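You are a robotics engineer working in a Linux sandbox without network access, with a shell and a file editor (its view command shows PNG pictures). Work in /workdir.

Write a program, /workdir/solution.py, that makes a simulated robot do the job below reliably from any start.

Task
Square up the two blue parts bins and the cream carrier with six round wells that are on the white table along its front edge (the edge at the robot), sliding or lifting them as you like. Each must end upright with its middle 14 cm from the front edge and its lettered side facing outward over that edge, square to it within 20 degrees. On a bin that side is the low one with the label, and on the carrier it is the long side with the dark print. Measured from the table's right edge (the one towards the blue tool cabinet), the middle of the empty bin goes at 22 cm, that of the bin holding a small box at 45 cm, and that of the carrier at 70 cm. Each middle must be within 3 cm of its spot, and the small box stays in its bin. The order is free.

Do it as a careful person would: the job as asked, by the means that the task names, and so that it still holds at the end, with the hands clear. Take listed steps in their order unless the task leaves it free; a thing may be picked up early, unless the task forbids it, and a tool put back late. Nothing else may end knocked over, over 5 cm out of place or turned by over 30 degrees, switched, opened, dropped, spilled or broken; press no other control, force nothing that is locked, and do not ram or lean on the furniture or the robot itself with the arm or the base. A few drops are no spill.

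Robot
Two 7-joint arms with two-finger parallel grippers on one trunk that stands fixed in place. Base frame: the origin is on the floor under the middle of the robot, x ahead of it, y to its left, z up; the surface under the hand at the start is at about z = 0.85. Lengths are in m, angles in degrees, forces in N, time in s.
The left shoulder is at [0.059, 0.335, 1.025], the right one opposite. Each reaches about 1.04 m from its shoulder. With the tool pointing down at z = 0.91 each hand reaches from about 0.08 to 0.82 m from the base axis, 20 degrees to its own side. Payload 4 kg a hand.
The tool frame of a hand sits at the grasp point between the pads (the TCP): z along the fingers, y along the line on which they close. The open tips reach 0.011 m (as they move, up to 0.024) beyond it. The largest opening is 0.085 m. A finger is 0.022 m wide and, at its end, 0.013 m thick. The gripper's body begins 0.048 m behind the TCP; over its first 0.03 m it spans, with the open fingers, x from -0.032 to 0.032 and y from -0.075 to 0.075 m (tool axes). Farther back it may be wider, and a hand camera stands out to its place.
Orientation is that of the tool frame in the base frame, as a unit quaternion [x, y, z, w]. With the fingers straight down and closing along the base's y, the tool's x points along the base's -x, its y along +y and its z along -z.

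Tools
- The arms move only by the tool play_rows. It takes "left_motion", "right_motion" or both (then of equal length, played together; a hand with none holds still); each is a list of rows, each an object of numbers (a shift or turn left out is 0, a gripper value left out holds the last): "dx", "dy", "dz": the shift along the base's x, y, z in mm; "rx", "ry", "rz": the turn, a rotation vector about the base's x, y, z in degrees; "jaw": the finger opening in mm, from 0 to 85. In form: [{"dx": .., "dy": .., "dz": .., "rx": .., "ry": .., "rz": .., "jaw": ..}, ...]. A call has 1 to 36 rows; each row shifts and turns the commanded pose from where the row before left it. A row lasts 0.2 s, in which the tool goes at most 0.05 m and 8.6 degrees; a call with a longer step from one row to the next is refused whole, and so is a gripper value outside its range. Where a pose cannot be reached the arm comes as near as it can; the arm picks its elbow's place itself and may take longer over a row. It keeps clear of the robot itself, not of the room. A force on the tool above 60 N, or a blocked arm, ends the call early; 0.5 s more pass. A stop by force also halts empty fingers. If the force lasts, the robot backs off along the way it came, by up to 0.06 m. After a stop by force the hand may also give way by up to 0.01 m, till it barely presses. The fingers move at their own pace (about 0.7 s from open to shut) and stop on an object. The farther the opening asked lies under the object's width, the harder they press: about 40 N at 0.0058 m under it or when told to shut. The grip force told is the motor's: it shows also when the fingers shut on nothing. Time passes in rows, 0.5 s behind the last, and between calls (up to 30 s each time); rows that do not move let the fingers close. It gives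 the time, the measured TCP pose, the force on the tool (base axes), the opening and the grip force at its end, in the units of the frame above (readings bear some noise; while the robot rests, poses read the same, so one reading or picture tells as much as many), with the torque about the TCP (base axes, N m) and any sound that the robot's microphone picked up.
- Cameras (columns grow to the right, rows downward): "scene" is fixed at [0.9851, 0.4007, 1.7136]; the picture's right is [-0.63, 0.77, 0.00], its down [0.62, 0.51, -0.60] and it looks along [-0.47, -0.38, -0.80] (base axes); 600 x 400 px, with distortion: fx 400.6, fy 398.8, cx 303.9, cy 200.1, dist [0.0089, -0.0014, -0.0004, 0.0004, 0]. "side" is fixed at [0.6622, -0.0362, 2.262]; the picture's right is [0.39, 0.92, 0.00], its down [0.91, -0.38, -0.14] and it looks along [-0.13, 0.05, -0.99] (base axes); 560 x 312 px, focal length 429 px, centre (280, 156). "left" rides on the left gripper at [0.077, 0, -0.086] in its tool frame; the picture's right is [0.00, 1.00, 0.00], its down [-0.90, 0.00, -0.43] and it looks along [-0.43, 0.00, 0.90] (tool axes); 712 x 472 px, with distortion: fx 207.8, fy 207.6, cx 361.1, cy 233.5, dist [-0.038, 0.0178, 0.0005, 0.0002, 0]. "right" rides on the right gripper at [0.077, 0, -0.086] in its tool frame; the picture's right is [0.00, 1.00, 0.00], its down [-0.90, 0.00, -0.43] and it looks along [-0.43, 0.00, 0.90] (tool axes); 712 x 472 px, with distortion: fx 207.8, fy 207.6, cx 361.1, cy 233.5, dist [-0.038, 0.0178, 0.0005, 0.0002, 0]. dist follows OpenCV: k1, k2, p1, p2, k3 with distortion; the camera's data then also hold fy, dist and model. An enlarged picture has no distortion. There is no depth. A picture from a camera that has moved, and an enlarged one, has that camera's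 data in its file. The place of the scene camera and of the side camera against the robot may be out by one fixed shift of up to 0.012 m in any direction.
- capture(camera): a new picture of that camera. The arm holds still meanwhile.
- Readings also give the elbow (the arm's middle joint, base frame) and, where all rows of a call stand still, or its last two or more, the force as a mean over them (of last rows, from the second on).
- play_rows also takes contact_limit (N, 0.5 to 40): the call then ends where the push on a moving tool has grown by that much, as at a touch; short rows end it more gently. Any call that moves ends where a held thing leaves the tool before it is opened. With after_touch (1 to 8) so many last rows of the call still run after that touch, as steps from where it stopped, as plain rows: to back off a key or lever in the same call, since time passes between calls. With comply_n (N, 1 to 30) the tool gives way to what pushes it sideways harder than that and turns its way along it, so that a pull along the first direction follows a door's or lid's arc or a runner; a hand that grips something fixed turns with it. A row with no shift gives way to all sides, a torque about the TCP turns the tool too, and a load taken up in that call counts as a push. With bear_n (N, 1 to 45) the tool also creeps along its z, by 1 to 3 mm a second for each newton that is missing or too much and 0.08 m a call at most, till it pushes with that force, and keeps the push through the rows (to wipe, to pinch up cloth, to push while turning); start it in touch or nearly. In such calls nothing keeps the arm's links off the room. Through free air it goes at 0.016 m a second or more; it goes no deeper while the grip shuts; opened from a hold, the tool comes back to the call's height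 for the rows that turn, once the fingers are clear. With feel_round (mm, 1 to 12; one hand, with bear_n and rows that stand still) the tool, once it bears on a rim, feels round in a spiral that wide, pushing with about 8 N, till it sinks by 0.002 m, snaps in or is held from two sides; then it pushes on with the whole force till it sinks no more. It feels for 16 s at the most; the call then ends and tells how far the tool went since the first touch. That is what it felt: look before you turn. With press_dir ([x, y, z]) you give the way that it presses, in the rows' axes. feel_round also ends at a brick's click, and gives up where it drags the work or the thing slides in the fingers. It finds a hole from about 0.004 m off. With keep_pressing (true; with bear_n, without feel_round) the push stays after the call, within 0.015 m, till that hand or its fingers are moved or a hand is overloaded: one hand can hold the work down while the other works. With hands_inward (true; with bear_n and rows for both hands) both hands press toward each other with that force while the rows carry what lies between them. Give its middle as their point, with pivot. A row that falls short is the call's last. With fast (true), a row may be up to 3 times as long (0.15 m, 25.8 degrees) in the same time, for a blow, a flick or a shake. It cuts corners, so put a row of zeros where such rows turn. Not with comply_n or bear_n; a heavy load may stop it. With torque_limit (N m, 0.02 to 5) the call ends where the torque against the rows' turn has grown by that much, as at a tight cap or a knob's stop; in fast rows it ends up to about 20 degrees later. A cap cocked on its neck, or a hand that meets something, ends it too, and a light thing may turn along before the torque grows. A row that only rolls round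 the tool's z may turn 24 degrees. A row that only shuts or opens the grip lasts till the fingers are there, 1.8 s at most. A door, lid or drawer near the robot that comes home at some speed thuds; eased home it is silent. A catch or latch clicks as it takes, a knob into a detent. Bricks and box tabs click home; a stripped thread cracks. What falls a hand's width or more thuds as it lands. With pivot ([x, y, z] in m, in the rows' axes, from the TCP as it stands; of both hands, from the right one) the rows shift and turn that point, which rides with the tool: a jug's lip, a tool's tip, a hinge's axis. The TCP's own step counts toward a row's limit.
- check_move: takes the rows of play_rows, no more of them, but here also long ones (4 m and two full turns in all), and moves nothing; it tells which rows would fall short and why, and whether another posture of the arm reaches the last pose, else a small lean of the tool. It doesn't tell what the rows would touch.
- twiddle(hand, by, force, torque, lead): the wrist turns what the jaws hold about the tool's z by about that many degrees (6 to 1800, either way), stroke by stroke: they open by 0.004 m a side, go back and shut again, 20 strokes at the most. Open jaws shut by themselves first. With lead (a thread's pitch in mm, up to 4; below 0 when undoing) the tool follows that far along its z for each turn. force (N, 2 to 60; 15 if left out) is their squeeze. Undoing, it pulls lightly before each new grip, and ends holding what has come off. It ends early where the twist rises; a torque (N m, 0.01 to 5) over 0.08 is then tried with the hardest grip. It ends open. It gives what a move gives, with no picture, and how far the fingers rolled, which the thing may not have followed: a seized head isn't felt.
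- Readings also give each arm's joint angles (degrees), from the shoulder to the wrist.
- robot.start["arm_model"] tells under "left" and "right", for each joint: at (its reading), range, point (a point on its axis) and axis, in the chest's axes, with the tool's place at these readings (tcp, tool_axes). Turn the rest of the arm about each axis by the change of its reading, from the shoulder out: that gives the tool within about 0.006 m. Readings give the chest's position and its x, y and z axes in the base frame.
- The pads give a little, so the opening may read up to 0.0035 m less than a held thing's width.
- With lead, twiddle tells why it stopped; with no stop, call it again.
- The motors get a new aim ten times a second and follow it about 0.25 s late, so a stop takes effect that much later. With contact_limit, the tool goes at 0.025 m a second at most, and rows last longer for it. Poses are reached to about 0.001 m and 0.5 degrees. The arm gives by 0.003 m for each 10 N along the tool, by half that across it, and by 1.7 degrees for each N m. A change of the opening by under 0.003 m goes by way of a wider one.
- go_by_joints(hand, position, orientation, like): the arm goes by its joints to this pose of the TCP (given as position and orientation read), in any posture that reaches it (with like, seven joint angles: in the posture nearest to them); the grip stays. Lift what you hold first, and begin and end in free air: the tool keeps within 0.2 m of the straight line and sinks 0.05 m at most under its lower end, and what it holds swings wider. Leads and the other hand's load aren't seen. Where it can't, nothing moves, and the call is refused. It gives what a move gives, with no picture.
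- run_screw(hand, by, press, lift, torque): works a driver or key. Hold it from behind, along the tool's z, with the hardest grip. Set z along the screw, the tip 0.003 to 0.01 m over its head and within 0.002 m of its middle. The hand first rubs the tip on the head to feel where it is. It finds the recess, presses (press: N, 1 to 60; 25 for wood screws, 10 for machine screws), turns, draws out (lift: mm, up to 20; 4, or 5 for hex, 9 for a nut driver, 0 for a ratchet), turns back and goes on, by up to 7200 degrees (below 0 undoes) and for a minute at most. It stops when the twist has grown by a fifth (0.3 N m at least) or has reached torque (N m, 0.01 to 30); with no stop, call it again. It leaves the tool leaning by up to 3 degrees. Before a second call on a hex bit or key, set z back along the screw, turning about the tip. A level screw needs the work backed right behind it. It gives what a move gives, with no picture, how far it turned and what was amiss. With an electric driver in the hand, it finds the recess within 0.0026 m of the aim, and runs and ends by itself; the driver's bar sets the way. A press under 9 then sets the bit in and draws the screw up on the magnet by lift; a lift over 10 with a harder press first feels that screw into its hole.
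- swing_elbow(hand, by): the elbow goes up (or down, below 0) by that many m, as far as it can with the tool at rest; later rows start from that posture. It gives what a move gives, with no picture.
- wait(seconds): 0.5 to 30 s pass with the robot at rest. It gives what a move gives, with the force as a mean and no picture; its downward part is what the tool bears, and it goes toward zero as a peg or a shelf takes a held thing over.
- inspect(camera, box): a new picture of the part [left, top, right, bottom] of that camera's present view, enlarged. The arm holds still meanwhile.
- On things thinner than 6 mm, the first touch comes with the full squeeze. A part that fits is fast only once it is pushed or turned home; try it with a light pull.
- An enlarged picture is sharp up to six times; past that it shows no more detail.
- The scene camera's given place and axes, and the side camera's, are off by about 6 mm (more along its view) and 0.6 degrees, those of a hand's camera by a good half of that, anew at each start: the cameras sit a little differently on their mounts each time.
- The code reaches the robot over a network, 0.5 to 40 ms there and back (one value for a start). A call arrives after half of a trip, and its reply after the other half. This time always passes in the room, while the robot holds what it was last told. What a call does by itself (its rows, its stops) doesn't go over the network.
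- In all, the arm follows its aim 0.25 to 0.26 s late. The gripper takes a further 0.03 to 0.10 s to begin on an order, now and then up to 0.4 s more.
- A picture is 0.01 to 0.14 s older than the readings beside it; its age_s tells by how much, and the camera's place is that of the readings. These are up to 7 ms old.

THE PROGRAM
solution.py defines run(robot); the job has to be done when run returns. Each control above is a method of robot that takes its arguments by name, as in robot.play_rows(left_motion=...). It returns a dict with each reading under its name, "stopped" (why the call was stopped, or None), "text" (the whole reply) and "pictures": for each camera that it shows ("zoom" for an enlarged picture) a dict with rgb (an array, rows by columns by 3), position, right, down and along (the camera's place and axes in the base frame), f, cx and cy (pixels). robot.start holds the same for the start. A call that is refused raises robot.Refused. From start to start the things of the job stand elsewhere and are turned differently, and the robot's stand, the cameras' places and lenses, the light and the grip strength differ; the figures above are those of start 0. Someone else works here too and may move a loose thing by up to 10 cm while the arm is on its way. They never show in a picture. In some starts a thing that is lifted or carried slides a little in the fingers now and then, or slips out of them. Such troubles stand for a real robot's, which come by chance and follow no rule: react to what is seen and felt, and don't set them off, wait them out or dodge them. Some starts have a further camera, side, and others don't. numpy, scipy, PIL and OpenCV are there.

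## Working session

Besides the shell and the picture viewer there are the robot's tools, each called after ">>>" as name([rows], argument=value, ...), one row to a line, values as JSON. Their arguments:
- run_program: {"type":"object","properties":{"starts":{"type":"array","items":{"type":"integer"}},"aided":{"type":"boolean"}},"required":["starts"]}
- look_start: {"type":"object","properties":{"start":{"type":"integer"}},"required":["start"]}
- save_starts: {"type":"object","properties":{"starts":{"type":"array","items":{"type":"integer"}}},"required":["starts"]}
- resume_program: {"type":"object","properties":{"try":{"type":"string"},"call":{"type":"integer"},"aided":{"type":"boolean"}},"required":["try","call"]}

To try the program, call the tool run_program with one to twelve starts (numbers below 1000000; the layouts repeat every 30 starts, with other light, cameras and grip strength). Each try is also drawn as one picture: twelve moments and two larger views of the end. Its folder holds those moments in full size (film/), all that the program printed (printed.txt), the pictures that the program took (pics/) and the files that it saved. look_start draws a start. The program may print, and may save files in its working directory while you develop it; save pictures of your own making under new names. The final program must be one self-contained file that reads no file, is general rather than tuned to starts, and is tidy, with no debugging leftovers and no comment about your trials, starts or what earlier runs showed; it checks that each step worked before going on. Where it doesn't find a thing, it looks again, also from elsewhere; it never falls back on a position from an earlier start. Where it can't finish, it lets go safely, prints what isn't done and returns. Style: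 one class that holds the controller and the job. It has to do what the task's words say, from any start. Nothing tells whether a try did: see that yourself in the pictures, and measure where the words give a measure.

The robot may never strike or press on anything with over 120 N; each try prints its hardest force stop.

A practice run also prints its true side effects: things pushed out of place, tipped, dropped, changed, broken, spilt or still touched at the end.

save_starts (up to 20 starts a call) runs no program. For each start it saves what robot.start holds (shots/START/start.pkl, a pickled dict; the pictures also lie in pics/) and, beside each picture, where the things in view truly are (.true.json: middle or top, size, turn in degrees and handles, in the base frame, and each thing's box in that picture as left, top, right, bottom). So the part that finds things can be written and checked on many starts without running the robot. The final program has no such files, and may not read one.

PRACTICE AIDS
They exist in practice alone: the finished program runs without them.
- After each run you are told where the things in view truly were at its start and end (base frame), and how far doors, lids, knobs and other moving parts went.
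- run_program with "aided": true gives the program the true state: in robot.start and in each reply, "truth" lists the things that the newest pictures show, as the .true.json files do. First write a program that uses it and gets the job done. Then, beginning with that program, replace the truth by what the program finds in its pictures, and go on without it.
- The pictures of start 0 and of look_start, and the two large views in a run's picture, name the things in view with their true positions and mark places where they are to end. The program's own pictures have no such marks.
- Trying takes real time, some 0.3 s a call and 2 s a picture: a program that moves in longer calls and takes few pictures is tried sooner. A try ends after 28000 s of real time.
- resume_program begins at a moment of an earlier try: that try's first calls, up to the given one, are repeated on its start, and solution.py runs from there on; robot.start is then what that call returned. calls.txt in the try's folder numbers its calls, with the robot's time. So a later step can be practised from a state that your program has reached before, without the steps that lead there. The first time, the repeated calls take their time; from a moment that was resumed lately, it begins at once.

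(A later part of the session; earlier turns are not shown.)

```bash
        vias = np.array(list(itertools.product(*map(np.arange, low[:2], high[:2], (0.025, 0.025)))))
        on_table = self.relative(self.table, np.c_[vias, np.zeros(len(vias))])[:, :2].min(axis=1)
        vias = [start[:2], (start + goal)[:2] / 2, goal[:2], *vias[on_table > 0.11]]
        stops = np.array([[start, (*via, start[2] + a * turn), (*via, start[2] + b * turn), goal]
                          for via in vias
                          for a, b in itertools.combinations_with_replacement((0, 0.5, 1), 2)])
        poses = np.linspace(stops[:, :-1], stops[:, 1:], 18, axis=2).reshape(len(stops), -1, 3)
        room = self.clearance_map(thing)
        gaps = self.clearance(room, poses, outline)
        steps = np.linalg.norm(np.diff(poses, axis=1) * (1, 1, 0.002), axis=2)
        lack = np.maximum(1 - gaps / ROOMY, 0)
        costs = (steps * (1 + 8 * lack[:, 1:])).sum(axis=1) + 2 * lack.max(axis=1)
        best = np.argmin(costs)
        if gaps[best].min() < min(TIGHT, gaps[best, 0] - CELL / 2) or gaps[best, -1] < TIGHT:
            return None
        return SimpleNamespace(thing=thing, stops=stops[best], poses=poses[best], room=room,
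                               cost=costs[best])

    def choose_grip(self, route):
        """The best grip with which an arm can follow the whole route; or None."""
        for grip in sorted(self.grips(route), key=lambda grip: grip.cost)[:12]:
            self.park(*(hand for hand in HANDS if hand != grip.hand))
            path = [self.hand_on(pose, grip) for pose in route.poses[::-3][::-1]]
            first = self.hand_on(route.stops[0], grip)
            if self.can_follow(grip.hand, [self.backed_off(first), first, *path,
                                           self.backed_off(path[-1])]):
                return grip
        return None

    def grips(self, route):
        """Yields each way to pinch the thing that leaves room for fingers, wrist and arm."""
        thing, shape, ends = route.thing, route.thing.shape, route.stops[[0, -1]]
        for x, y, closing, cost in shape.grips:
            hold = (x, y, closing - 90)
            fingers, shut = (self.place(hold, self.finger_outline(gap)) - (0, 0, TABLE_Z)
                             for gap in (shape.opening, shape.held[0]))
            gap = min(self.clearance(route.room, ends, fingers).min(),
                      self.clearance(route.room, route.poses, shut).min(),
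                      np.linalg.norm(fingers[:, None, :2] - thing.content, axis=2).min(initial=1))
            if gap < 0.002:
                continue
            for hand, half_turns, pitch in itertools.product(HANDS, range(-5, 6), (0, -18, 18)):
                grip = SimpleNamespace(
                    hand=hand, shape=shape, hold=(x, y, closing - 90 + 180 * half_turns),
                    z=TABLE_Z + shape.grip_z, pitch=pitch, key=(thing.name, x, y))
                poses = [self.backed_off(self.hand_on(pose, grip)) for pose in ends]
                yaws = [HANDS[hand] * pose[3] for pose in poses]
                spare_turn = min(min(yaws) - YAW_RANGE[0], YAW_RANGE[1] - max(yaws))
                if spare_turn < 0:
                    continue
                stretch = max(self.stretch(hand, pose) for pose in poses)
                if stretch < 0.99:
                    grip.cost = (cost + max(1 - gap / 0.02, 0) + 0.7 * (pitch != 0)
                                 + 0.3 * stretch + 6 * max(stretch - 0.93, 0)
                                 + 0.2 * max(1 - spare_turn / 30, 0) + min(yaws) / 3000
                                 + 0.2 * self.failed_grips.count(grip.key))
                    yield grip

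    def hand_on(self, pose, grip):
        """The pose of the hand that holds a thing at this pose."""
        x, y, yaw = self.compose(pose, grip.hold)
        return np.array([x, y, grip.z, yaw, grip.pitch, 0.0])

    def backed_off(self, pose):
        """A hand's pose drawn back along its fingers to the height at which it hovers."""
        along = self.orientation(pose).apply((0, 0, 1))
        return np.r_[pose[:3] + along * (HOVER_Z - pose[2]) / along[2], pose[3:]]

    def stretch(self, hand, pose):
        """How much of the arm's length a pose takes up."""
        wrist = pose[:3] - self.orientation(pose).apply((0, 0, HAND_LENGTH))
        return np.linalg.norm(wrist - np.multiply(SHOULDER, (1, HANDS[hand], 1))) / ARM_LENGTH

    def clearance_map(self, thing, reserved=()):
        """Each cell's distance from everything but this thing; below zero inside of it."""
        taken = self.clutter.copy()
        others = [(other.pose, other.shape) for other in self.things.values() if other is not thing]
        for pose, shape in [*others, *reserved]:
            taken |= (abs(self.relative(pose, MAP)[..., :2]) < shape.half).all(axis=-1)
        outside, inside = map(ndimage.distance_transform_edt, (~taken, taken))
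        return CELL * np.where(taken, 0.5 - inside, outside - 0.5)

    def clearance(self, room, poses, points):
        """The least clearance of a thing's points, at each of these poses."""
        cells = np.rint((self.place(poses, points)[..., :2] - MAP[0, 0, :2]) / CELL).astype(int)
        cells = np.clip(cells, 0, np.array(room.shape) - 1)
        return room[cells[..., 0], cells[..., 1]].min(axis=-1)

    @staticmethod
    def shape_of(name):
        return CARRIER_SHAPE if name == CARRIER else BIN_SHAPE

    @staticmethod
    def outline(shape):
        grid = np.array(list(itertools.product(np.linspace(-1, 1, 9), repeat=2)))
        rim = grid[abs(grid).max(axis=1) == 1]
        return np.c_[rim * shape.half, np.zeros(len(rim))]

    @staticmethod
    def finger_outline(gap):
        return np.array([(x * FINGER[0] / 2, side * (gap / 2 + depth), 0) for x in (-1, 0, 1)
                         for side in (-1, 1) for depth in (0, FINGER[1])])

    # ---------------------------------------------------------------- looking

    def survey(self):
        """Finds the table, the things and the clutter; tries further viewpoints if need be."""
        views = []
        for number, viewpoint in enumerate(VIEWPOINTS):
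            self.move({hand: self.mirrored(viewpoint, hand) for hand in HANDS}, jaw=FULLY_OPEN)
            views = views[-2:] + [self.look(hand) for hand in HANDS]
            if number > 0 and self.understand(views):
                return

    def understand(self, views):
        """Takes the state of the table from these views. True if nothing is missing."""
        for hand in HANDS.keys() - self.mount_error.keys():
            self.calibrate(hand, [view for view in views if view.hand == hand])
        if self.table is None:
            self.table = self.find_table(views)
        if self.table is None:
            return False
        self.things = {thing.name: thing
                       for thing in self.find_bins(views) + self.find_carrier(views)}
        self.clutter = self.find_clutter(views)
        return len(self.things) == len(FROM_RIGHT)

    def look_closely(self, thing, hand):
        """Refines a thing's pose from close by. False if it is not where it was thought to be."""
        views = [self.look(hand)]
        if thing.name == CARRIER:
            pose, fit = self.fit_carrier(views, thing.pose)
        else:
            pose, fit = self.fit_bin(views, thing.pose, [
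                other.pose for other in self.things.values()
                if other.shape is BIN_SHAPE and other is not thing])
        if fit < thing.shape.min_fit or not self.is_near(pose, thing.pose, (0.012, 7.0)):
            print(f"The {thing.name} is not where it was seen; looking again.")
            return False
        thing.pose = pose
        return True

    def read_print(self):
        """Looks at the carrier's nearer long side to learn which way its print faces."""
        carrier = self.things[CARRIER]
        if self.relative(carrier.pose, (0, 0, 0))[0] > 0:
            carrier.pose[2] += 180
        x, y, yaw = self.compose(carrier.pose, (-0.135, 0, 0))
        hand = "left" if y > 0 else "right"
        yaw = HANDS[hand] * np.clip((HANDS[hand] * yaw + 15) % 360 - 15, *YAW_RANGE)
        viewpoint = np.array([x, y, HOVER_Z + 0.03, yaw, -15, 0])
        self.park(*(other for other in HANDS if other != hand))
        if not self.can_follow(hand, [viewpoint]):
            return False
        if self.move({hand: viewpoint}) and self.look_closely(carrier, hand):
            ink = self.ink_on_front(carrier.pose, hand)
            if np.isfinite(ink):
                self.carrier_yaw = carrier.pose[2] + (0 if ink > 0.04 else 180)
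        return True

    def ink_on_front(self, pose, hand):
        """How much more fine dark print the middle of the carrier's front has than its ends."""
        across, up = np.arange(-0.09, 0.09, 0.0005), np.arange(0.008, 0.026, 0.0005)
        face = self.place(pose, np.array([(-CARRIER_SHAPE.half[0], y, z)
                                          for z in up for y in across]))
        view = self.last_view
        pixels, size = self.project(view, face), view.grey.shape[::-1]
        box = np.r_[np.clip(pixels.min(axis=0) - 15, 0, size),
                    np.clip(pixels.max(axis=0) + 15, 0, size)]
        picture = self.robot.inspect(camera=hand, box=[int(edge) for edge in box])["pictures"]["zoom"]
        strip = self.sample(self.camera(picture, hand), np.log(picture["rgb"].mean(axis=2) + 1),
                            face).reshape(len(up), -1)
        if np.isnan(strip).any():
            return np.nan
        strokes = ndimage.black_tophat(strip, size=(1, 25))
        by_row = (strokes[:, abs(across) < 0.035].mean(axis=1)
                  - strokes[:, abs(across) > 0.05].mean(axis=1))
        return ndimage.uniform_filter1d(by_row, 8).max()

    def look(self, hand):
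        """A hand camera's picture, freed of distortion and colour cast, with what it shows."""
        picture = self.robot.capture(camera=hand)["pictures"][hand]
        view = self.last_view = self.camera(picture, hand)
        lens = np.array([[view.focal[0], 0, view.centre[0]],
                         [0, view.focal[1], view.centre[1]], [0, 0, 1]])
        rgba = np.dstack([picture["rgb"], np.ones(picture["rgb"].shape[:2])]).astype(np.float32)
        rgba = cv2.undistort(rgba, lens, np.array(picture.get("dist", np.zeros(5)), float))
        upper = rgba[:TIP_ROW - 50, 180:-180, :3].reshape(-1, 3)
        level = upper.mean(axis=1)
        bright = (level >= np.percentile(level, 70)) & (level <= np.percentile(level, 95))
        red, green, blue = np.moveaxis(rgba[..., :3] / np.median(upper[bright], axis=0), 2, 0) + 0.01
        view.raw = np.log((red + green + blue) / 3)
        blueness = np.clip((1 - np.maximum(red, green) / blue - 0.24) / 0.08, -1, 1)
        gripper = (view.raw < np.log(0.3)) & (blueness < 0)
        gripper[:TIP_ROW] = False
        hidden = ndimage.binary_dilation(gripper, iterations=4) | (rgba[..., 3] < 0.99)
        view.grey, view.blue, view.cream, view.redness = (
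            np.where(hidden, np.nan, image).astype(np.float32) for image in
            (view.raw, blueness, np.log(green / blue), np.log(red / green)))
        return view

    def camera(self, picture, hand):
        pose = self.hand_pose(hand)
        view = SimpleNamespace(
            hand=hand, tcp=pose[:3], tool=self.orientation(pose),
            axes=np.array([picture["right"], picture["down"], picture["along"]]),
            focal=np.array([picture["f"], picture.get("fy", picture["f"])]),
            centre=np.array([picture["cx"], picture["cy"]]))
        view.position = picture["position"] + self.mount_error.get(hand, np.zeros(3)) @ view.axes
        return view

    def calibrate(self, hand, views):
        """Finds where a hand's camera truly sits, from where it sees the open finger tips."""
        along, half, tip, inner = np.linspace(0, 1, 12)[:, None], 0.011, 0.011, FULLY_OPEN / 2
        edges = [((half, inner + 0.001, tip), (half, inner + 0.010, tip), (0, 0, 1)),
                 ((half - 0.002, inner, tip), (-half + 0.004, inner, tip), (0, 0, 1)),
                 ((-half, inner, tip - 0.006), (-half, inner, tip - 0.030), (0, -1, 0))]
        points, outward = (np.concatenate(part) for part in zip(*[
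            ((start + along * np.subtract(end, start)) * (1, side, 1),
             np.tile(np.multiply(normal, (1, side, 1)), (len(along), 1)))
            for start, end, normal in edges for side in (-1, 1)]))

        def sharpness(errors, width):
            total = 0
            for view in views:
                shift = view.tcp - (np.asarray(errors) @ view.axes)[..., None, :]
                outside, inside = (
                    self.sample(view, np.exp(view.raw), shift + view.tool.apply(points + step))
                    for step in (width * outward, -width * outward))
                total = total + np.clip(outside - inside, -0.3, 0.5).mean(axis=-1)
            return total

        trials = np.array(list(itertools.product(*[np.arange(-limit, limit, 0.001)
                                                   for limit in (0.012, 0.012, 0.018)])))
        error = trials[np.argmax(sharpness(trials, 0.002))]
        error = self.climb(lambda error: sharpness(error, 0.0009), error, (0.001,) * 3, 4)
        self.mount_error[hand] = error
        for view in views:
            view.position = view.position + error @ view.axes

    def find_table(self, views):
        """The pose of the table's front right corner; None if its edges don't show."""
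        def support(corners, axis, along, depths):
            points = np.zeros((len(depths), len(along), 3))
            points[..., axis], points[..., 1 - axis] = np.array(depths)[:, None], along
            votes = []
            for view in views:
                inside, outside = (
                    self.sample(view, view.grey, self.place(corners, (points * np.where(
                        np.arange(3) == axis, sign, 1)).reshape(-1, 3))
                    ).reshape(-1, len(depths), len(along)) for sign in (1, -1))
                drop = np.clip(inside.min(axis=1) - outside.max(axis=1), 0, 0.6)
                votes.append(drop * (inside.min(axis=1) > np.log(0.55)))
            return self.known_mean(self.known_mean(np.array(votes)).T, least=len(along) // 3)

        def search(corners, axis, along):
            votes = np.nan_to_num(support(np.array(corners), axis, along, (0.006, 0.016, 0.03)))
            return np.array(corners[np.argmax(votes)]), votes.max()

        middle, front = search([(x, 0, yaw) for x in np.arange(0.15, 0.55, 0.004)
                                for yaw in range(-12, 13)], 0, np.arange(-0.3, 0.4, 0.02))
        side_points = np.arange(0.02, 0.4, 0.01)
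        corner, right = search([self.compose(middle, (0, y, 0))
                                for y in np.arange(-0.7, -0.1, 0.003)], 1, side_points)
        if min(front, right) < 0.12:
            return None
        return self.climb(lambda corner: np.nansum(
            [support(corner, 0, np.arange(0.02, 0.8, 0.01), (0.002,)),
             support(corner, 1, side_points, (0.002,))]), corner, (0.003, 0.003, 0.4), 4)

    def find_bins(self, views):
        """The bins that show, named by whether the small box is in them."""
        poses = []
        for _ in range(2):
            blue = self.known_mean(np.array([
                self.sample(view, self.unexplained_blue(view, poses), MAP + (0, 0, TABLE_Z + z))
                for view in views for z in (0.01, 0.05, 0.09)]))
            blue = ndimage.uniform_filter(np.where(self.table_cells(), np.nan_to_num(blue), -1), 22)
            x, y, _ = MAP[np.unravel_index(np.argmax(blue), blue.shape)]
            poses.append(self.fit_bin(views, (x, y, 0), poses, turns=range(0, 360, 45))[0])
        fits = [0, 0]
        for index in (0, 1):
            poses[index], fits[index] = self.fit_bin(views, poses[index], [poses[1 - index]],
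                                                     turns=range(0, 360, 90))
        bins = [SimpleNamespace(shape=BIN_SHAPE, pose=pose, fit=fit)
                for pose, fit in zip(poses, fits) if fit >= BIN_SHAPE.min_fit]
        for found in bins:
            found.filling, found.content = self.bin_content(views, found.pose)
        bins.sort(key=lambda found: found.filling)
        for found in bins:
            found.name = FULL_BIN if found is bins[-1] and found.filling > 0.05 else EMPTY_BIN
        return [] if len(bins) == 2 and bins[0].name == bins[1].name else bins

    def fit_bin(self, views, guess, others, turns=(0,)):
        """The pose near the guess at which a bin covers the most blue, and how well it fits."""
        images = [self.unexplained_blue(view, others) for view in views]
        weights = [np.nan_to_num(image) for image in images]

        def covered(pose):
            total = 0.0
            for view, weight in zip(views, weights):
                window, mask = self.silhouette(view, pose, BIN_FACES, label=True)
                total += weight[window][mask].sum()
            return total

        pose = max((self.climb(covered, np.add(guess, (0, 0, turn)), (0.01, 0.01, 10), 2)
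                    for turn in turns), key=covered)
        pose = self.climb(covered, pose, (0.004, 0.004, 3), 4)
        inner, outer = [], []
        for view, image in zip(views, images):
            window, mask = self.silhouette(view, pose, BIN_FACES, label=True)
            for band, region in ((inner, mask), (outer, ~mask)):
                rim = (ndimage.binary_erosion(region, iterations=1, border_value=1)
                       & ~ndimage.binary_erosion(region, iterations=4, border_value=1))
                band.extend(image[window][rim])
        fit = (self.known_mean(np.array(inner), 100) - self.known_mean(np.array(outer), 100)) / 2
        return pose, float(np.nan_to_num(fit))

    def unexplained_blue(self, view, bin_poses):
        """A view's blueness, from -1 to 1; unknown where these bins stand."""
        blue = view.blue.copy()
        for pose in bin_poses:
            window, mask = self.silhouette(view, pose, BIN_FACES)
            blue[window][ndimage.binary_dilation(mask, iterations=2)] = np.nan
        return blue

    def bin_content(self, views, pose):
        """How much of a bin's opening is not blue, and where, in the bin's own frame."""
        cells = np.array(list(itertools.product(np.arange(-0.054, 0.061, 0.003),
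                                                np.arange(-0.06, 0.061, 0.003), [BOX_TOP])))
        votes = []
        for view in views:
            window, mask = self.silhouette(view, pose, BIN_FACES, label=True)
            pale = np.full_like(view.blue, np.nan)
            pale[window] = np.where(ndimage.binary_erosion(mask, iterations=2),
                                    (1 - view.blue[window]) / 2, np.nan)
            votes.append(self.sample(view, pale, self.place(pose, cells)))
        pale = np.nan_to_num(self.known_mean(np.array(votes)))
        return pale.mean(), cells[pale > 0.7, :2]

    def find_carrier(self, views):
        """The carrier, if it shows: six dark wells in a cream top."""
        radius = CELL * np.hypot(*np.mgrid[-8:9, -8:9])
        disc, ring = (shape / shape.sum() for shape in (
            radius < 0.6 * WELL_RADIUS, abs(radius - WELL_RADIUS - 0.006) < 0.003))
        votes, top = [], MAP + (0, 0, TABLE_Z + CARRIER_TOP)
        for view in views:
            grey, cream = self.sample(view, view.grey, top), self.sample(view, view.cream, top)
            depth = ndimage.convolve(grey, ring) - ndimage.convolve(grey, disc)
            votes.append(np.clip(depth / 0.5, 0, 1)
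                         * np.clip((ndimage.convolve(cream, ring) - 0.03) / 0.06, 0, 1))
        wells = np.nan_to_num(self.known_mean(np.array(votes))) * self.table_cells()
        yaws = np.arange(0, 180, 4)
        scores = np.array([
            sum(np.roll(wells, -np.rint(offset[:2] / CELL).astype(int), axis=(0, 1))
                for offset in self.place((0, 0, yaw), WELLS)) for yaw in yaws])
        turn, row, column = np.unravel_index(np.argmax(scores), scores.shape)
        pose, fit = self.fit_carrier(views, (*MAP[row, column, :2], yaws[turn]))
        if fit < CARRIER_SHAPE.min_fit:
            return []
        if self.carrier_yaw is not None and abs(self.wrap(pose[2] - self.carrier_yaw)) > 90:
            pose[2] -= 180
        return [SimpleNamespace(name=CARRIER, shape=CARRIER_SHAPE, pose=pose, fit=fit,
                                content=np.zeros((0, 2)))]

    def fit_carrier(self, views, guess):
        """The pose near the guess at which the wells' rims are sharpest, and how well it fits."""
        angles = np.radians(np.arange(0, 360, 15))
        spokes = np.c_[np.cos(angles), np.sin(angles), 0 * angles]

        def contrast(pose, width):
            top, well = (self.place(pose, (WELLS[:, None] + radius * spokes).reshape(-1, 3))
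                         for radius in (WELL_RADIUS + width, WELL_RADIUS - width))
            return np.array([self.sample(view, view.grey, top) - self.sample(view, view.grey, well)
                             for view in views])

        pose = np.array(guess, float)
        for width in (0.007, 0.002):
            pose = self.climb(lambda pose: np.nansum(np.clip(contrast(pose, width), -0.4, 0.4)),
                              pose, (width, width, 400 * width), 4)
        fit = self.known_mean(np.clip(contrast(pose, 0.005) / 0.25, -1, 1).ravel(), 30)
        return pose, float(np.nan_to_num(fit))

    def find_clutter(self, views):
        """The cells of the table where the views see something other than it and the things."""
        votes = []
        for view in views:
            foreign = ((view.grey < np.log(0.5)) | (view.redness > 0.25)).astype(float)
            foreign[np.isnan(view.grey)] = foreign[TIP_ROW:] = np.nan
            for thing in self.things.values():
                faces = BIN_FACES if thing.shape is BIN_SHAPE else [np.concatenate(
                    [self.outline(thing.shape) + (0, 0, z) for z in (0, CARRIER_TOP)])]
                window, mask = self.silhouette(view, thing.pose, faces)
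                foreign[window][ndimage.binary_dilation(mask, iterations=4)] = np.nan
            votes.append(self.sample(view, foreign, MAP + (0, 0, TABLE_Z + 0.005)))
        taken = (np.nan_to_num(self.known_mean(np.array(votes))) > 0.6) & self.table_cells()
        return ndimage.binary_opening(ndimage.binary_closing(taken), np.ones((5, 5)))

    def table_cells(self):
        return self.relative(self.table, MAP)[..., :2].min(axis=-1) > 0

    def silhouette(self, view, pose, faces, label=False):
        """A window of the picture, and the mask in it that a thing's faces cover."""
        pixels = self.project(view, self.place(pose, np.concatenate(faces)))
        size = np.array(view.grey.shape[::-1])
        low = np.clip(pixels.min(axis=0) - 8, 0, size - 1).astype(int)
        high = np.clip(pixels.max(axis=0) + 8, low + 1, size).astype(int)
        mask = np.zeros((high - low)[::-1], np.uint8)
        for face in np.split(pixels, np.cumsum([len(face) for face in faces])[:-1]):
            cv2.fillConvexPoly(mask, cv2.convexHull(np.int32(16 * (face - low))), 1, shift=4)
        if label and self.relative(pose, view.position)[0] < BIN_LABEL[0, 0]:
            face = self.project(view, self.place(pose, BIN_LABEL))
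            cv2.fillConvexPoly(mask, np.int32(16 * (face - low)), 0, shift=4)
        return np.s_[low[1]:high[1], low[0]:high[0]], mask.astype(bool)

    @staticmethod
    def project(view, points):
        seen = (points - view.position) @ view.axes.T
        return view.centre + view.focal * seen[..., :2] / np.maximum(seen[..., 2:], 0.005)

    def sample(self, view, image, points):
        """An image's values where it shows these points; NaN outside of it."""
        pixels = self.project(view, points)
        return ndimage.map_coordinates(image, [pixels[..., 1], pixels[..., 0]], order=1, cval=np.nan)

    # ----------------------------------------------------------------- moving

    def take_usual_posture(self):
        """Brings an arm that starts in an odd posture into the one that the plans assume."""
        for hand in HANDS:
            if abs(np.subtract(self.readings[hand + "_joint angles"], USUAL_POSTURE)).max() < 80:
                continue
            self.park(*HANDS)
            target = self.mirrored((*PARKED, 20, 0, 0), hand)
            try:
                self.readings = self.robot.go_by_joints(
                    hand=hand, position=target[:3].tolist(),
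                    orientation=self.orientation(target).as_quat().tolist(),
                    like=list(USUAL_POSTURE))
            except self.robot.Refused:
                print(f"The {hand} arm keeps the posture that it has.")

    def park(self, *hands):
        """Moves these hands up and out to their own sides."""
        targets = {}
        for hand in hands:
            pose = self.hand_pose(hand)
            target = self.mirrored((*PARKED, max(HANDS[hand] * pose[3], 20), 0, 0), hand)
            if np.linalg.norm((target - pose)[:3]) > 0.02:
                targets[hand] = target
        if targets:
            self.move(targets)

    def move(self, targets, pace=FREE_PACE, jaw=None, **guards):
        """Takes the hands straight to these poses. True if they got there undisturbed."""
        for _ in range(2):
            count = max(self.steps(self.hand_pose(hand), target, pace)
                        for hand, target in targets.items())
            if not self.play({hand: np.linspace(self.hand_pose(hand), target, count + 1)[1:]
                              for hand, target in targets.items()}, jaw, **guards):
                return False
            if all(self.steps(self.hand_pose(hand), target, (0.005, 2.0)) == 1
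                   for hand, target in targets.items()):
                return True
        return False

    def play(self, paths, jaw=None, **guards):
        """Takes the hands through these poses, one to a row. False if a call was stopped."""
        motions = {hand + "_motion": self.rows(hand, [*path, path[-1]], jaw)
                   for hand, path in paths.items()}
        for first in range(0, max(map(len, motions.values())), 36):
            self.readings = self.robot.play_rows(
                **{name: rows[first:first + 36] for name, rows in motions.items()}, **guards)
            if self.readings["stopped"]:
                return False
        return True

    def set_jaw(self, hand, opening):
        self.readings = self.robot.play_rows(**{hand + "_motion": [{"jaw": 1000 * opening}, {}]})

    def can_follow(self, hand, path):
        """Whether the arm reaches all these poses, one after the other, from where it is."""
        start = self.hand_pose(hand)
        approach = np.linspace(start, path[0], self.steps(start, path[0], (0.2, 45)) + 1)[1:]
        reply = self.robot.check_move(**{hand + "_motion": self.rows(hand, [*approach, *path[1:]])})
        return "fall short" not in reply["text"]

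    def rows(self, hand, path, jaw=None):
        poses, rows = [self.hand_pose(hand), *path], []
        for here, there in zip(poses, poses[1:]):
            turn = (self.orientation(there) * self.orientation(here).inv()).as_rotvec(degrees=True)
            row = dict(zip(("dx", "dy", "dz", "rx", "ry", "rz"),
                           np.r_[1000 * (there - here)[:3], turn].tolist()))
            rows.append(row if jaw is None else {**row, "jaw": 1000 * jaw})
        return rows

    def hand_pose(self, hand):
        """A hand's measured pose; its yaw counts whole turns as the last joint does."""
        turn = Rotation.from_quat(self.readings[hand + "_orientation"]) * DOWN.inv()
        yaw, pitch, roll = turn.as_euler("ZYX", degrees=True)
        by_joint = HANDS[hand] * (160 - self.readings[hand + "_joint angles"][6])
        return np.r_[self.readings[hand + "_position"], by_joint + self.wrap(yaw - by_joint),
                     pitch, roll]

    @staticmethod
    def orientation(pose):
        return Rotation.from_euler("ZYX", pose[3:], degrees=True) * DOWN

    @staticmethod
    def mirrored(pose, hand):
        return np.multiply(pose, (1, HANDS[hand], 1, HANDS[hand], 1, 1))

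    @staticmethod
    def steps(here, there, pace):
        """How many rows the way between two hand poses takes at this pace."""
        way = np.subtract(there, here)
        return int(np.ceil(max(np.linalg.norm(way[:3]) / pace[0],
                               np.linalg.norm(way[3:]) / pace[1], 1)))

    # ------------------------------------------------------------- arithmetic

    @staticmethod
    def wrap(angle):
        return (angle + 180) % 360 - 180

    def is_near(self, pose, other, limits):
        return (np.hypot(*(pose - other)[:2]) <= limits[0]
                and abs(self.wrap(pose[2] - other[2])) <= limits[1])

    @staticmethod
    def compose(frame, pose):
        """Poses given in a frame, in the base frame."""
        (x, y, yaw), (u, v, turn) = (np.moveaxis(np.asarray(part, float), -1, 0)
                                     for part in (frame, pose))
        cos, sin = np.cos(np.radians(yaw)), np.sin(np.radians(yaw))
        return np.stack([x + cos * u - sin * v, y + sin * u + cos * v, yaw + turn], axis=-1)

    def relative(self, frame, pose):
        """Poses given in the base frame, in another frame."""
        return self.compose((0, 0, -frame[2]), np.subtract(pose, (frame[0], frame[1], 0)))

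    def place(self, poses, points):
        """A thing's own points in the base frame, for each of these poses."""
        placed = self.compose(np.asarray(poses)[..., None, :], points)
        placed[..., 2] = TABLE_Z + points[:, 2]
        return placed

    @staticmethod
    def known_mean(values, least=1):
        """The mean over the first axis of what is not NaN; NaN where too little is known."""
        count = np.isfinite(values).sum(axis=0)
        return np.where(count >= least, np.nansum(values, axis=0) / np.maximum(count, 1), np.nan)

    @staticmethod
    def climb(score, start, steps, halvings):
        """Climbs to a nearby peak of a score, axis by axis, in ever smaller steps."""
        best, moves = np.array(start, float), np.vstack([np.diag(steps), -np.diag(steps)])
        height = score(best)
        for scale in 0.5 ** np.arange(halvings):
            for _ in range(30):
                before = height
                for move in scale * moves:
                    trial = score(best + move)
                    if trial > height:
                        best, height = best + move, trial
                if height == before:
                    break
        return best


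def run(robot):
    TableSquarer(robot).run()
E
cat > dev/off.py <<'E'
import sys,pickle,glob,time,numpy as np,cv2
sys.path.insert(0,'dev')
import main as M
class Fake:
    Refused=Exception
    def capture(s,camera): return s.reply
def truth_of(T):
    o={}
    for t in T:
        if 'centre' not in t: continue
        n={0.14:M.FULL_BIN,0.138:M.EMPTY_BIN}.get(t['size'][0]) if 'parts bin' in t['name'] else M.CARRIER if 'carrier' in t['name'] else None
        if n: o[n]=np.array([*t['centre'][:2],t['yaw']+90])
    return o
def load(f):
    T,log=pickle.load(open(f,'rb'))
    rb=Fake(); rb.start=log[0][2]; c=M.TableSquarer(rb); views=[]
    for h,r,st in log:
        rb.reply=r; c.readings=st; views.append(c.look(h))
    return c,views,truth_of(T)
if __name__=='__main__':
  ims=[]
  for f in sorted(glob.glob(sys.argv[1])):
    c,views,T=load(f); t0=time.time(); ok=c.understand(views)
    corner=T[M.FULL_BIN][:2]-[0.274,0.375]
    print(f.split('/')[1],ok,'%.1fs'%(time.time()-t0),'mount',*[np.round(c.mount_error[h]*1000,1) for h in M.HANDS],'table',np.round((c.table-[*corner,0])*[1000,1000,1],1))
    print('    ',*[f"{n[:5]} {np.round(np.r_[(t.pose-T[n])[:2]*1000,c.wrap(t.pose[2]-T[n][2])],1)} fit {t.fit:.2f} fill {getattr(t,'filling',0):.2f} {len(t.content)} |" for n,t in c.things.items()])
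    im=np.dstack([c.clutter*255,c.table_cells()*60,(c.clearance_map(None)<0)*255]).astype(np.uint8); ims.append(im)
  while len(ims)%4: ims.append(ims[0]*0)
  cv2.imwrite('dev/m.png',np.vstack([np.hstack(ims[i:i+4]) for i in range(0,len(ims),4)]))
E
python3 dev/off.py 'runs/006_*/log.pkl'
```

```text
006_start0 True 5.7s mount [-0.9 -1.1 -5. ] [1.4 2.1 8.1] table [-0.5  2.6  0.1]
     empty [-2.5  1.5 -0.5] fit 0.94 fill 0.00 0 | bin w [-2.  -1.  -0.8] fit 0.89 fill 0.19 253 | carri [-0.6 -3.   0.5] fit 1.00 fill 0.00 0 |
006_start1 True 6.7s mount [ 0.1 -3.5 -4.5] [ 1.  -3.2  0.4] table [-2.6  3.6 -0.2]
     empty [-5.   0.5 -1.1] fit 0.90 fill 0.00 0 | bin w [-3.   0.   0.8] fit 0.81 fill 0.20 268 | carri [ 0.8 -1.  -1. ] fit 1.00 fill 0.00 0 |
006_start10 True 6.4s mount [ 1.  -3.4  0. ] [ 4.  -0.2  0. ] table [-1.4  1.9  0. ]
     empty [-2.5 -1.  -0.2] fit 0.93 fill 0.00 0 | bin w [-4.   0.  -0.8] fit 0.83 fill 0.20 261 | carri [-2.   0.  -0.3] fit 1.00 fill 0.00 0 |
006_start11 True 6.1s mount [-1.1 -2.6 -1. ] [ 1.  -1.7  3.6] table [-1.   5.3  0.1]
     empty [-3.5  2.5 -0.5] fit 0.95 fill 0.00 0 | bin w [-3.   1.5  0. ] fit 0.88 fill 0.20 263 | carri [-0.7  1.3  0.4] fit 1.00 fill 0.00 0 |
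006_start12 True 7.3s mount [-2.   0.5 -0.5] [4.3 1.8 6.9] table [-1.1  1.8  0. ]
     empty [-2.   0.   0.2] fit 0.93 fill 0.00 0 | bin w [-2. -1.  0.] fit 0.86 fill 0.20 255 | carri [-0.5 -2.5 -0.4] fit 1.00 fill 0.00 0 |
006_start2 True 7.0s mount [-2.  -1.5  0.9] [0.5 1.3 0.1] table [-0.6  3.4 -0. ]
     empty [-5.   1.  -0.2] fit 0.86 fill 0.00 0 | bin w [-3.   0.5 -0.4] fit 0.75 fill 0.20 260 | carri [-0.1 -1.7  0.1] fit 1.00 fill 0.00 0 |
006_start3 True 6.7s mount [ 3.4 -0.7  2.6] [ 0.  -1.  -2.6] table [-1.5  2.5 -0.1]
     empty [-2.   1.  -0.1] fit 0.89 fill 0.00 0 | bin w [-2.5 -1.   0. ] fit 0.87 fill 0.21 278 | carri [-0.4 -2.1  0.3] fit 1.00 fill 0.00 0 |
006_start4 True 5.7s mount [ 2.  -0.1  0.6] [ 1.  -1.  -0.9] table [-1.1  3.1 -0.2]
     empty [-1.5  1.5  0. ] fit 0.94 fill 0.04 0 | bin w [-1.5  0.5 -0.4] fit 0.83 fill 0.20 282 | carri [ 2.  -1.  -0.1] fit 1.00 fill 0.00 0 |
006_start5 True 7.9s mount [-1.2  1.8 -2.2] [-3.7 -1.   0.6] table [0.5 1.  0. ]
     empty [ 1.   2.  -0.1] fit 0.95 fill 0.00 0 | bin w [-1.  1.  0.] fit 0.83 fill 0.19 257 | carri [-0.7 -0.2 -0.2] fit 1.00 fill 0.00 0 |
006_start6 True 8.3s mount [-1.  -0.7 -0.5] [-2.   1.6  9.4] table [-1.7  2.5  0. ]
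     empty [-4.   0.5 -0.4] fit 0.94 fill 0.00 0 | bin w [-3.5  0.5  0. ] fit 0.85 fill 0.21 272 | carri [-1.5  0.  -0.1] fit 1.00 fill 0.00 0 |
006_start7 True 6.7s mount [-0.9  1.9  3. ] [-1.5 -1.7 -1.1] table [-2.   2.4  0. ]
     empty [-3.   1.  -1.2] fit 0.95 fill 0.02 0 | bin w [-2.5 -1.5 -0.4] fit 0.90 fill 0.20 264 | carri [-1.5 -1.  -0.4] fit 1.00 fill 0.00 0 |
006_start8 True 6.6s mount [-0.5 -2.2 -4.7] [3.1 2.  4.3] table [-1.7 -1.1  0. ]
     empty [-2.5 -0.5  1. ] fit 0.90 fill 0.00 0 | bin w [-3.   0.   0.8] fit 0.78 fill 0.19 247 | carri [-2.2 -2.  -0.9] fit 0.97 fill 0.00 0 |
```

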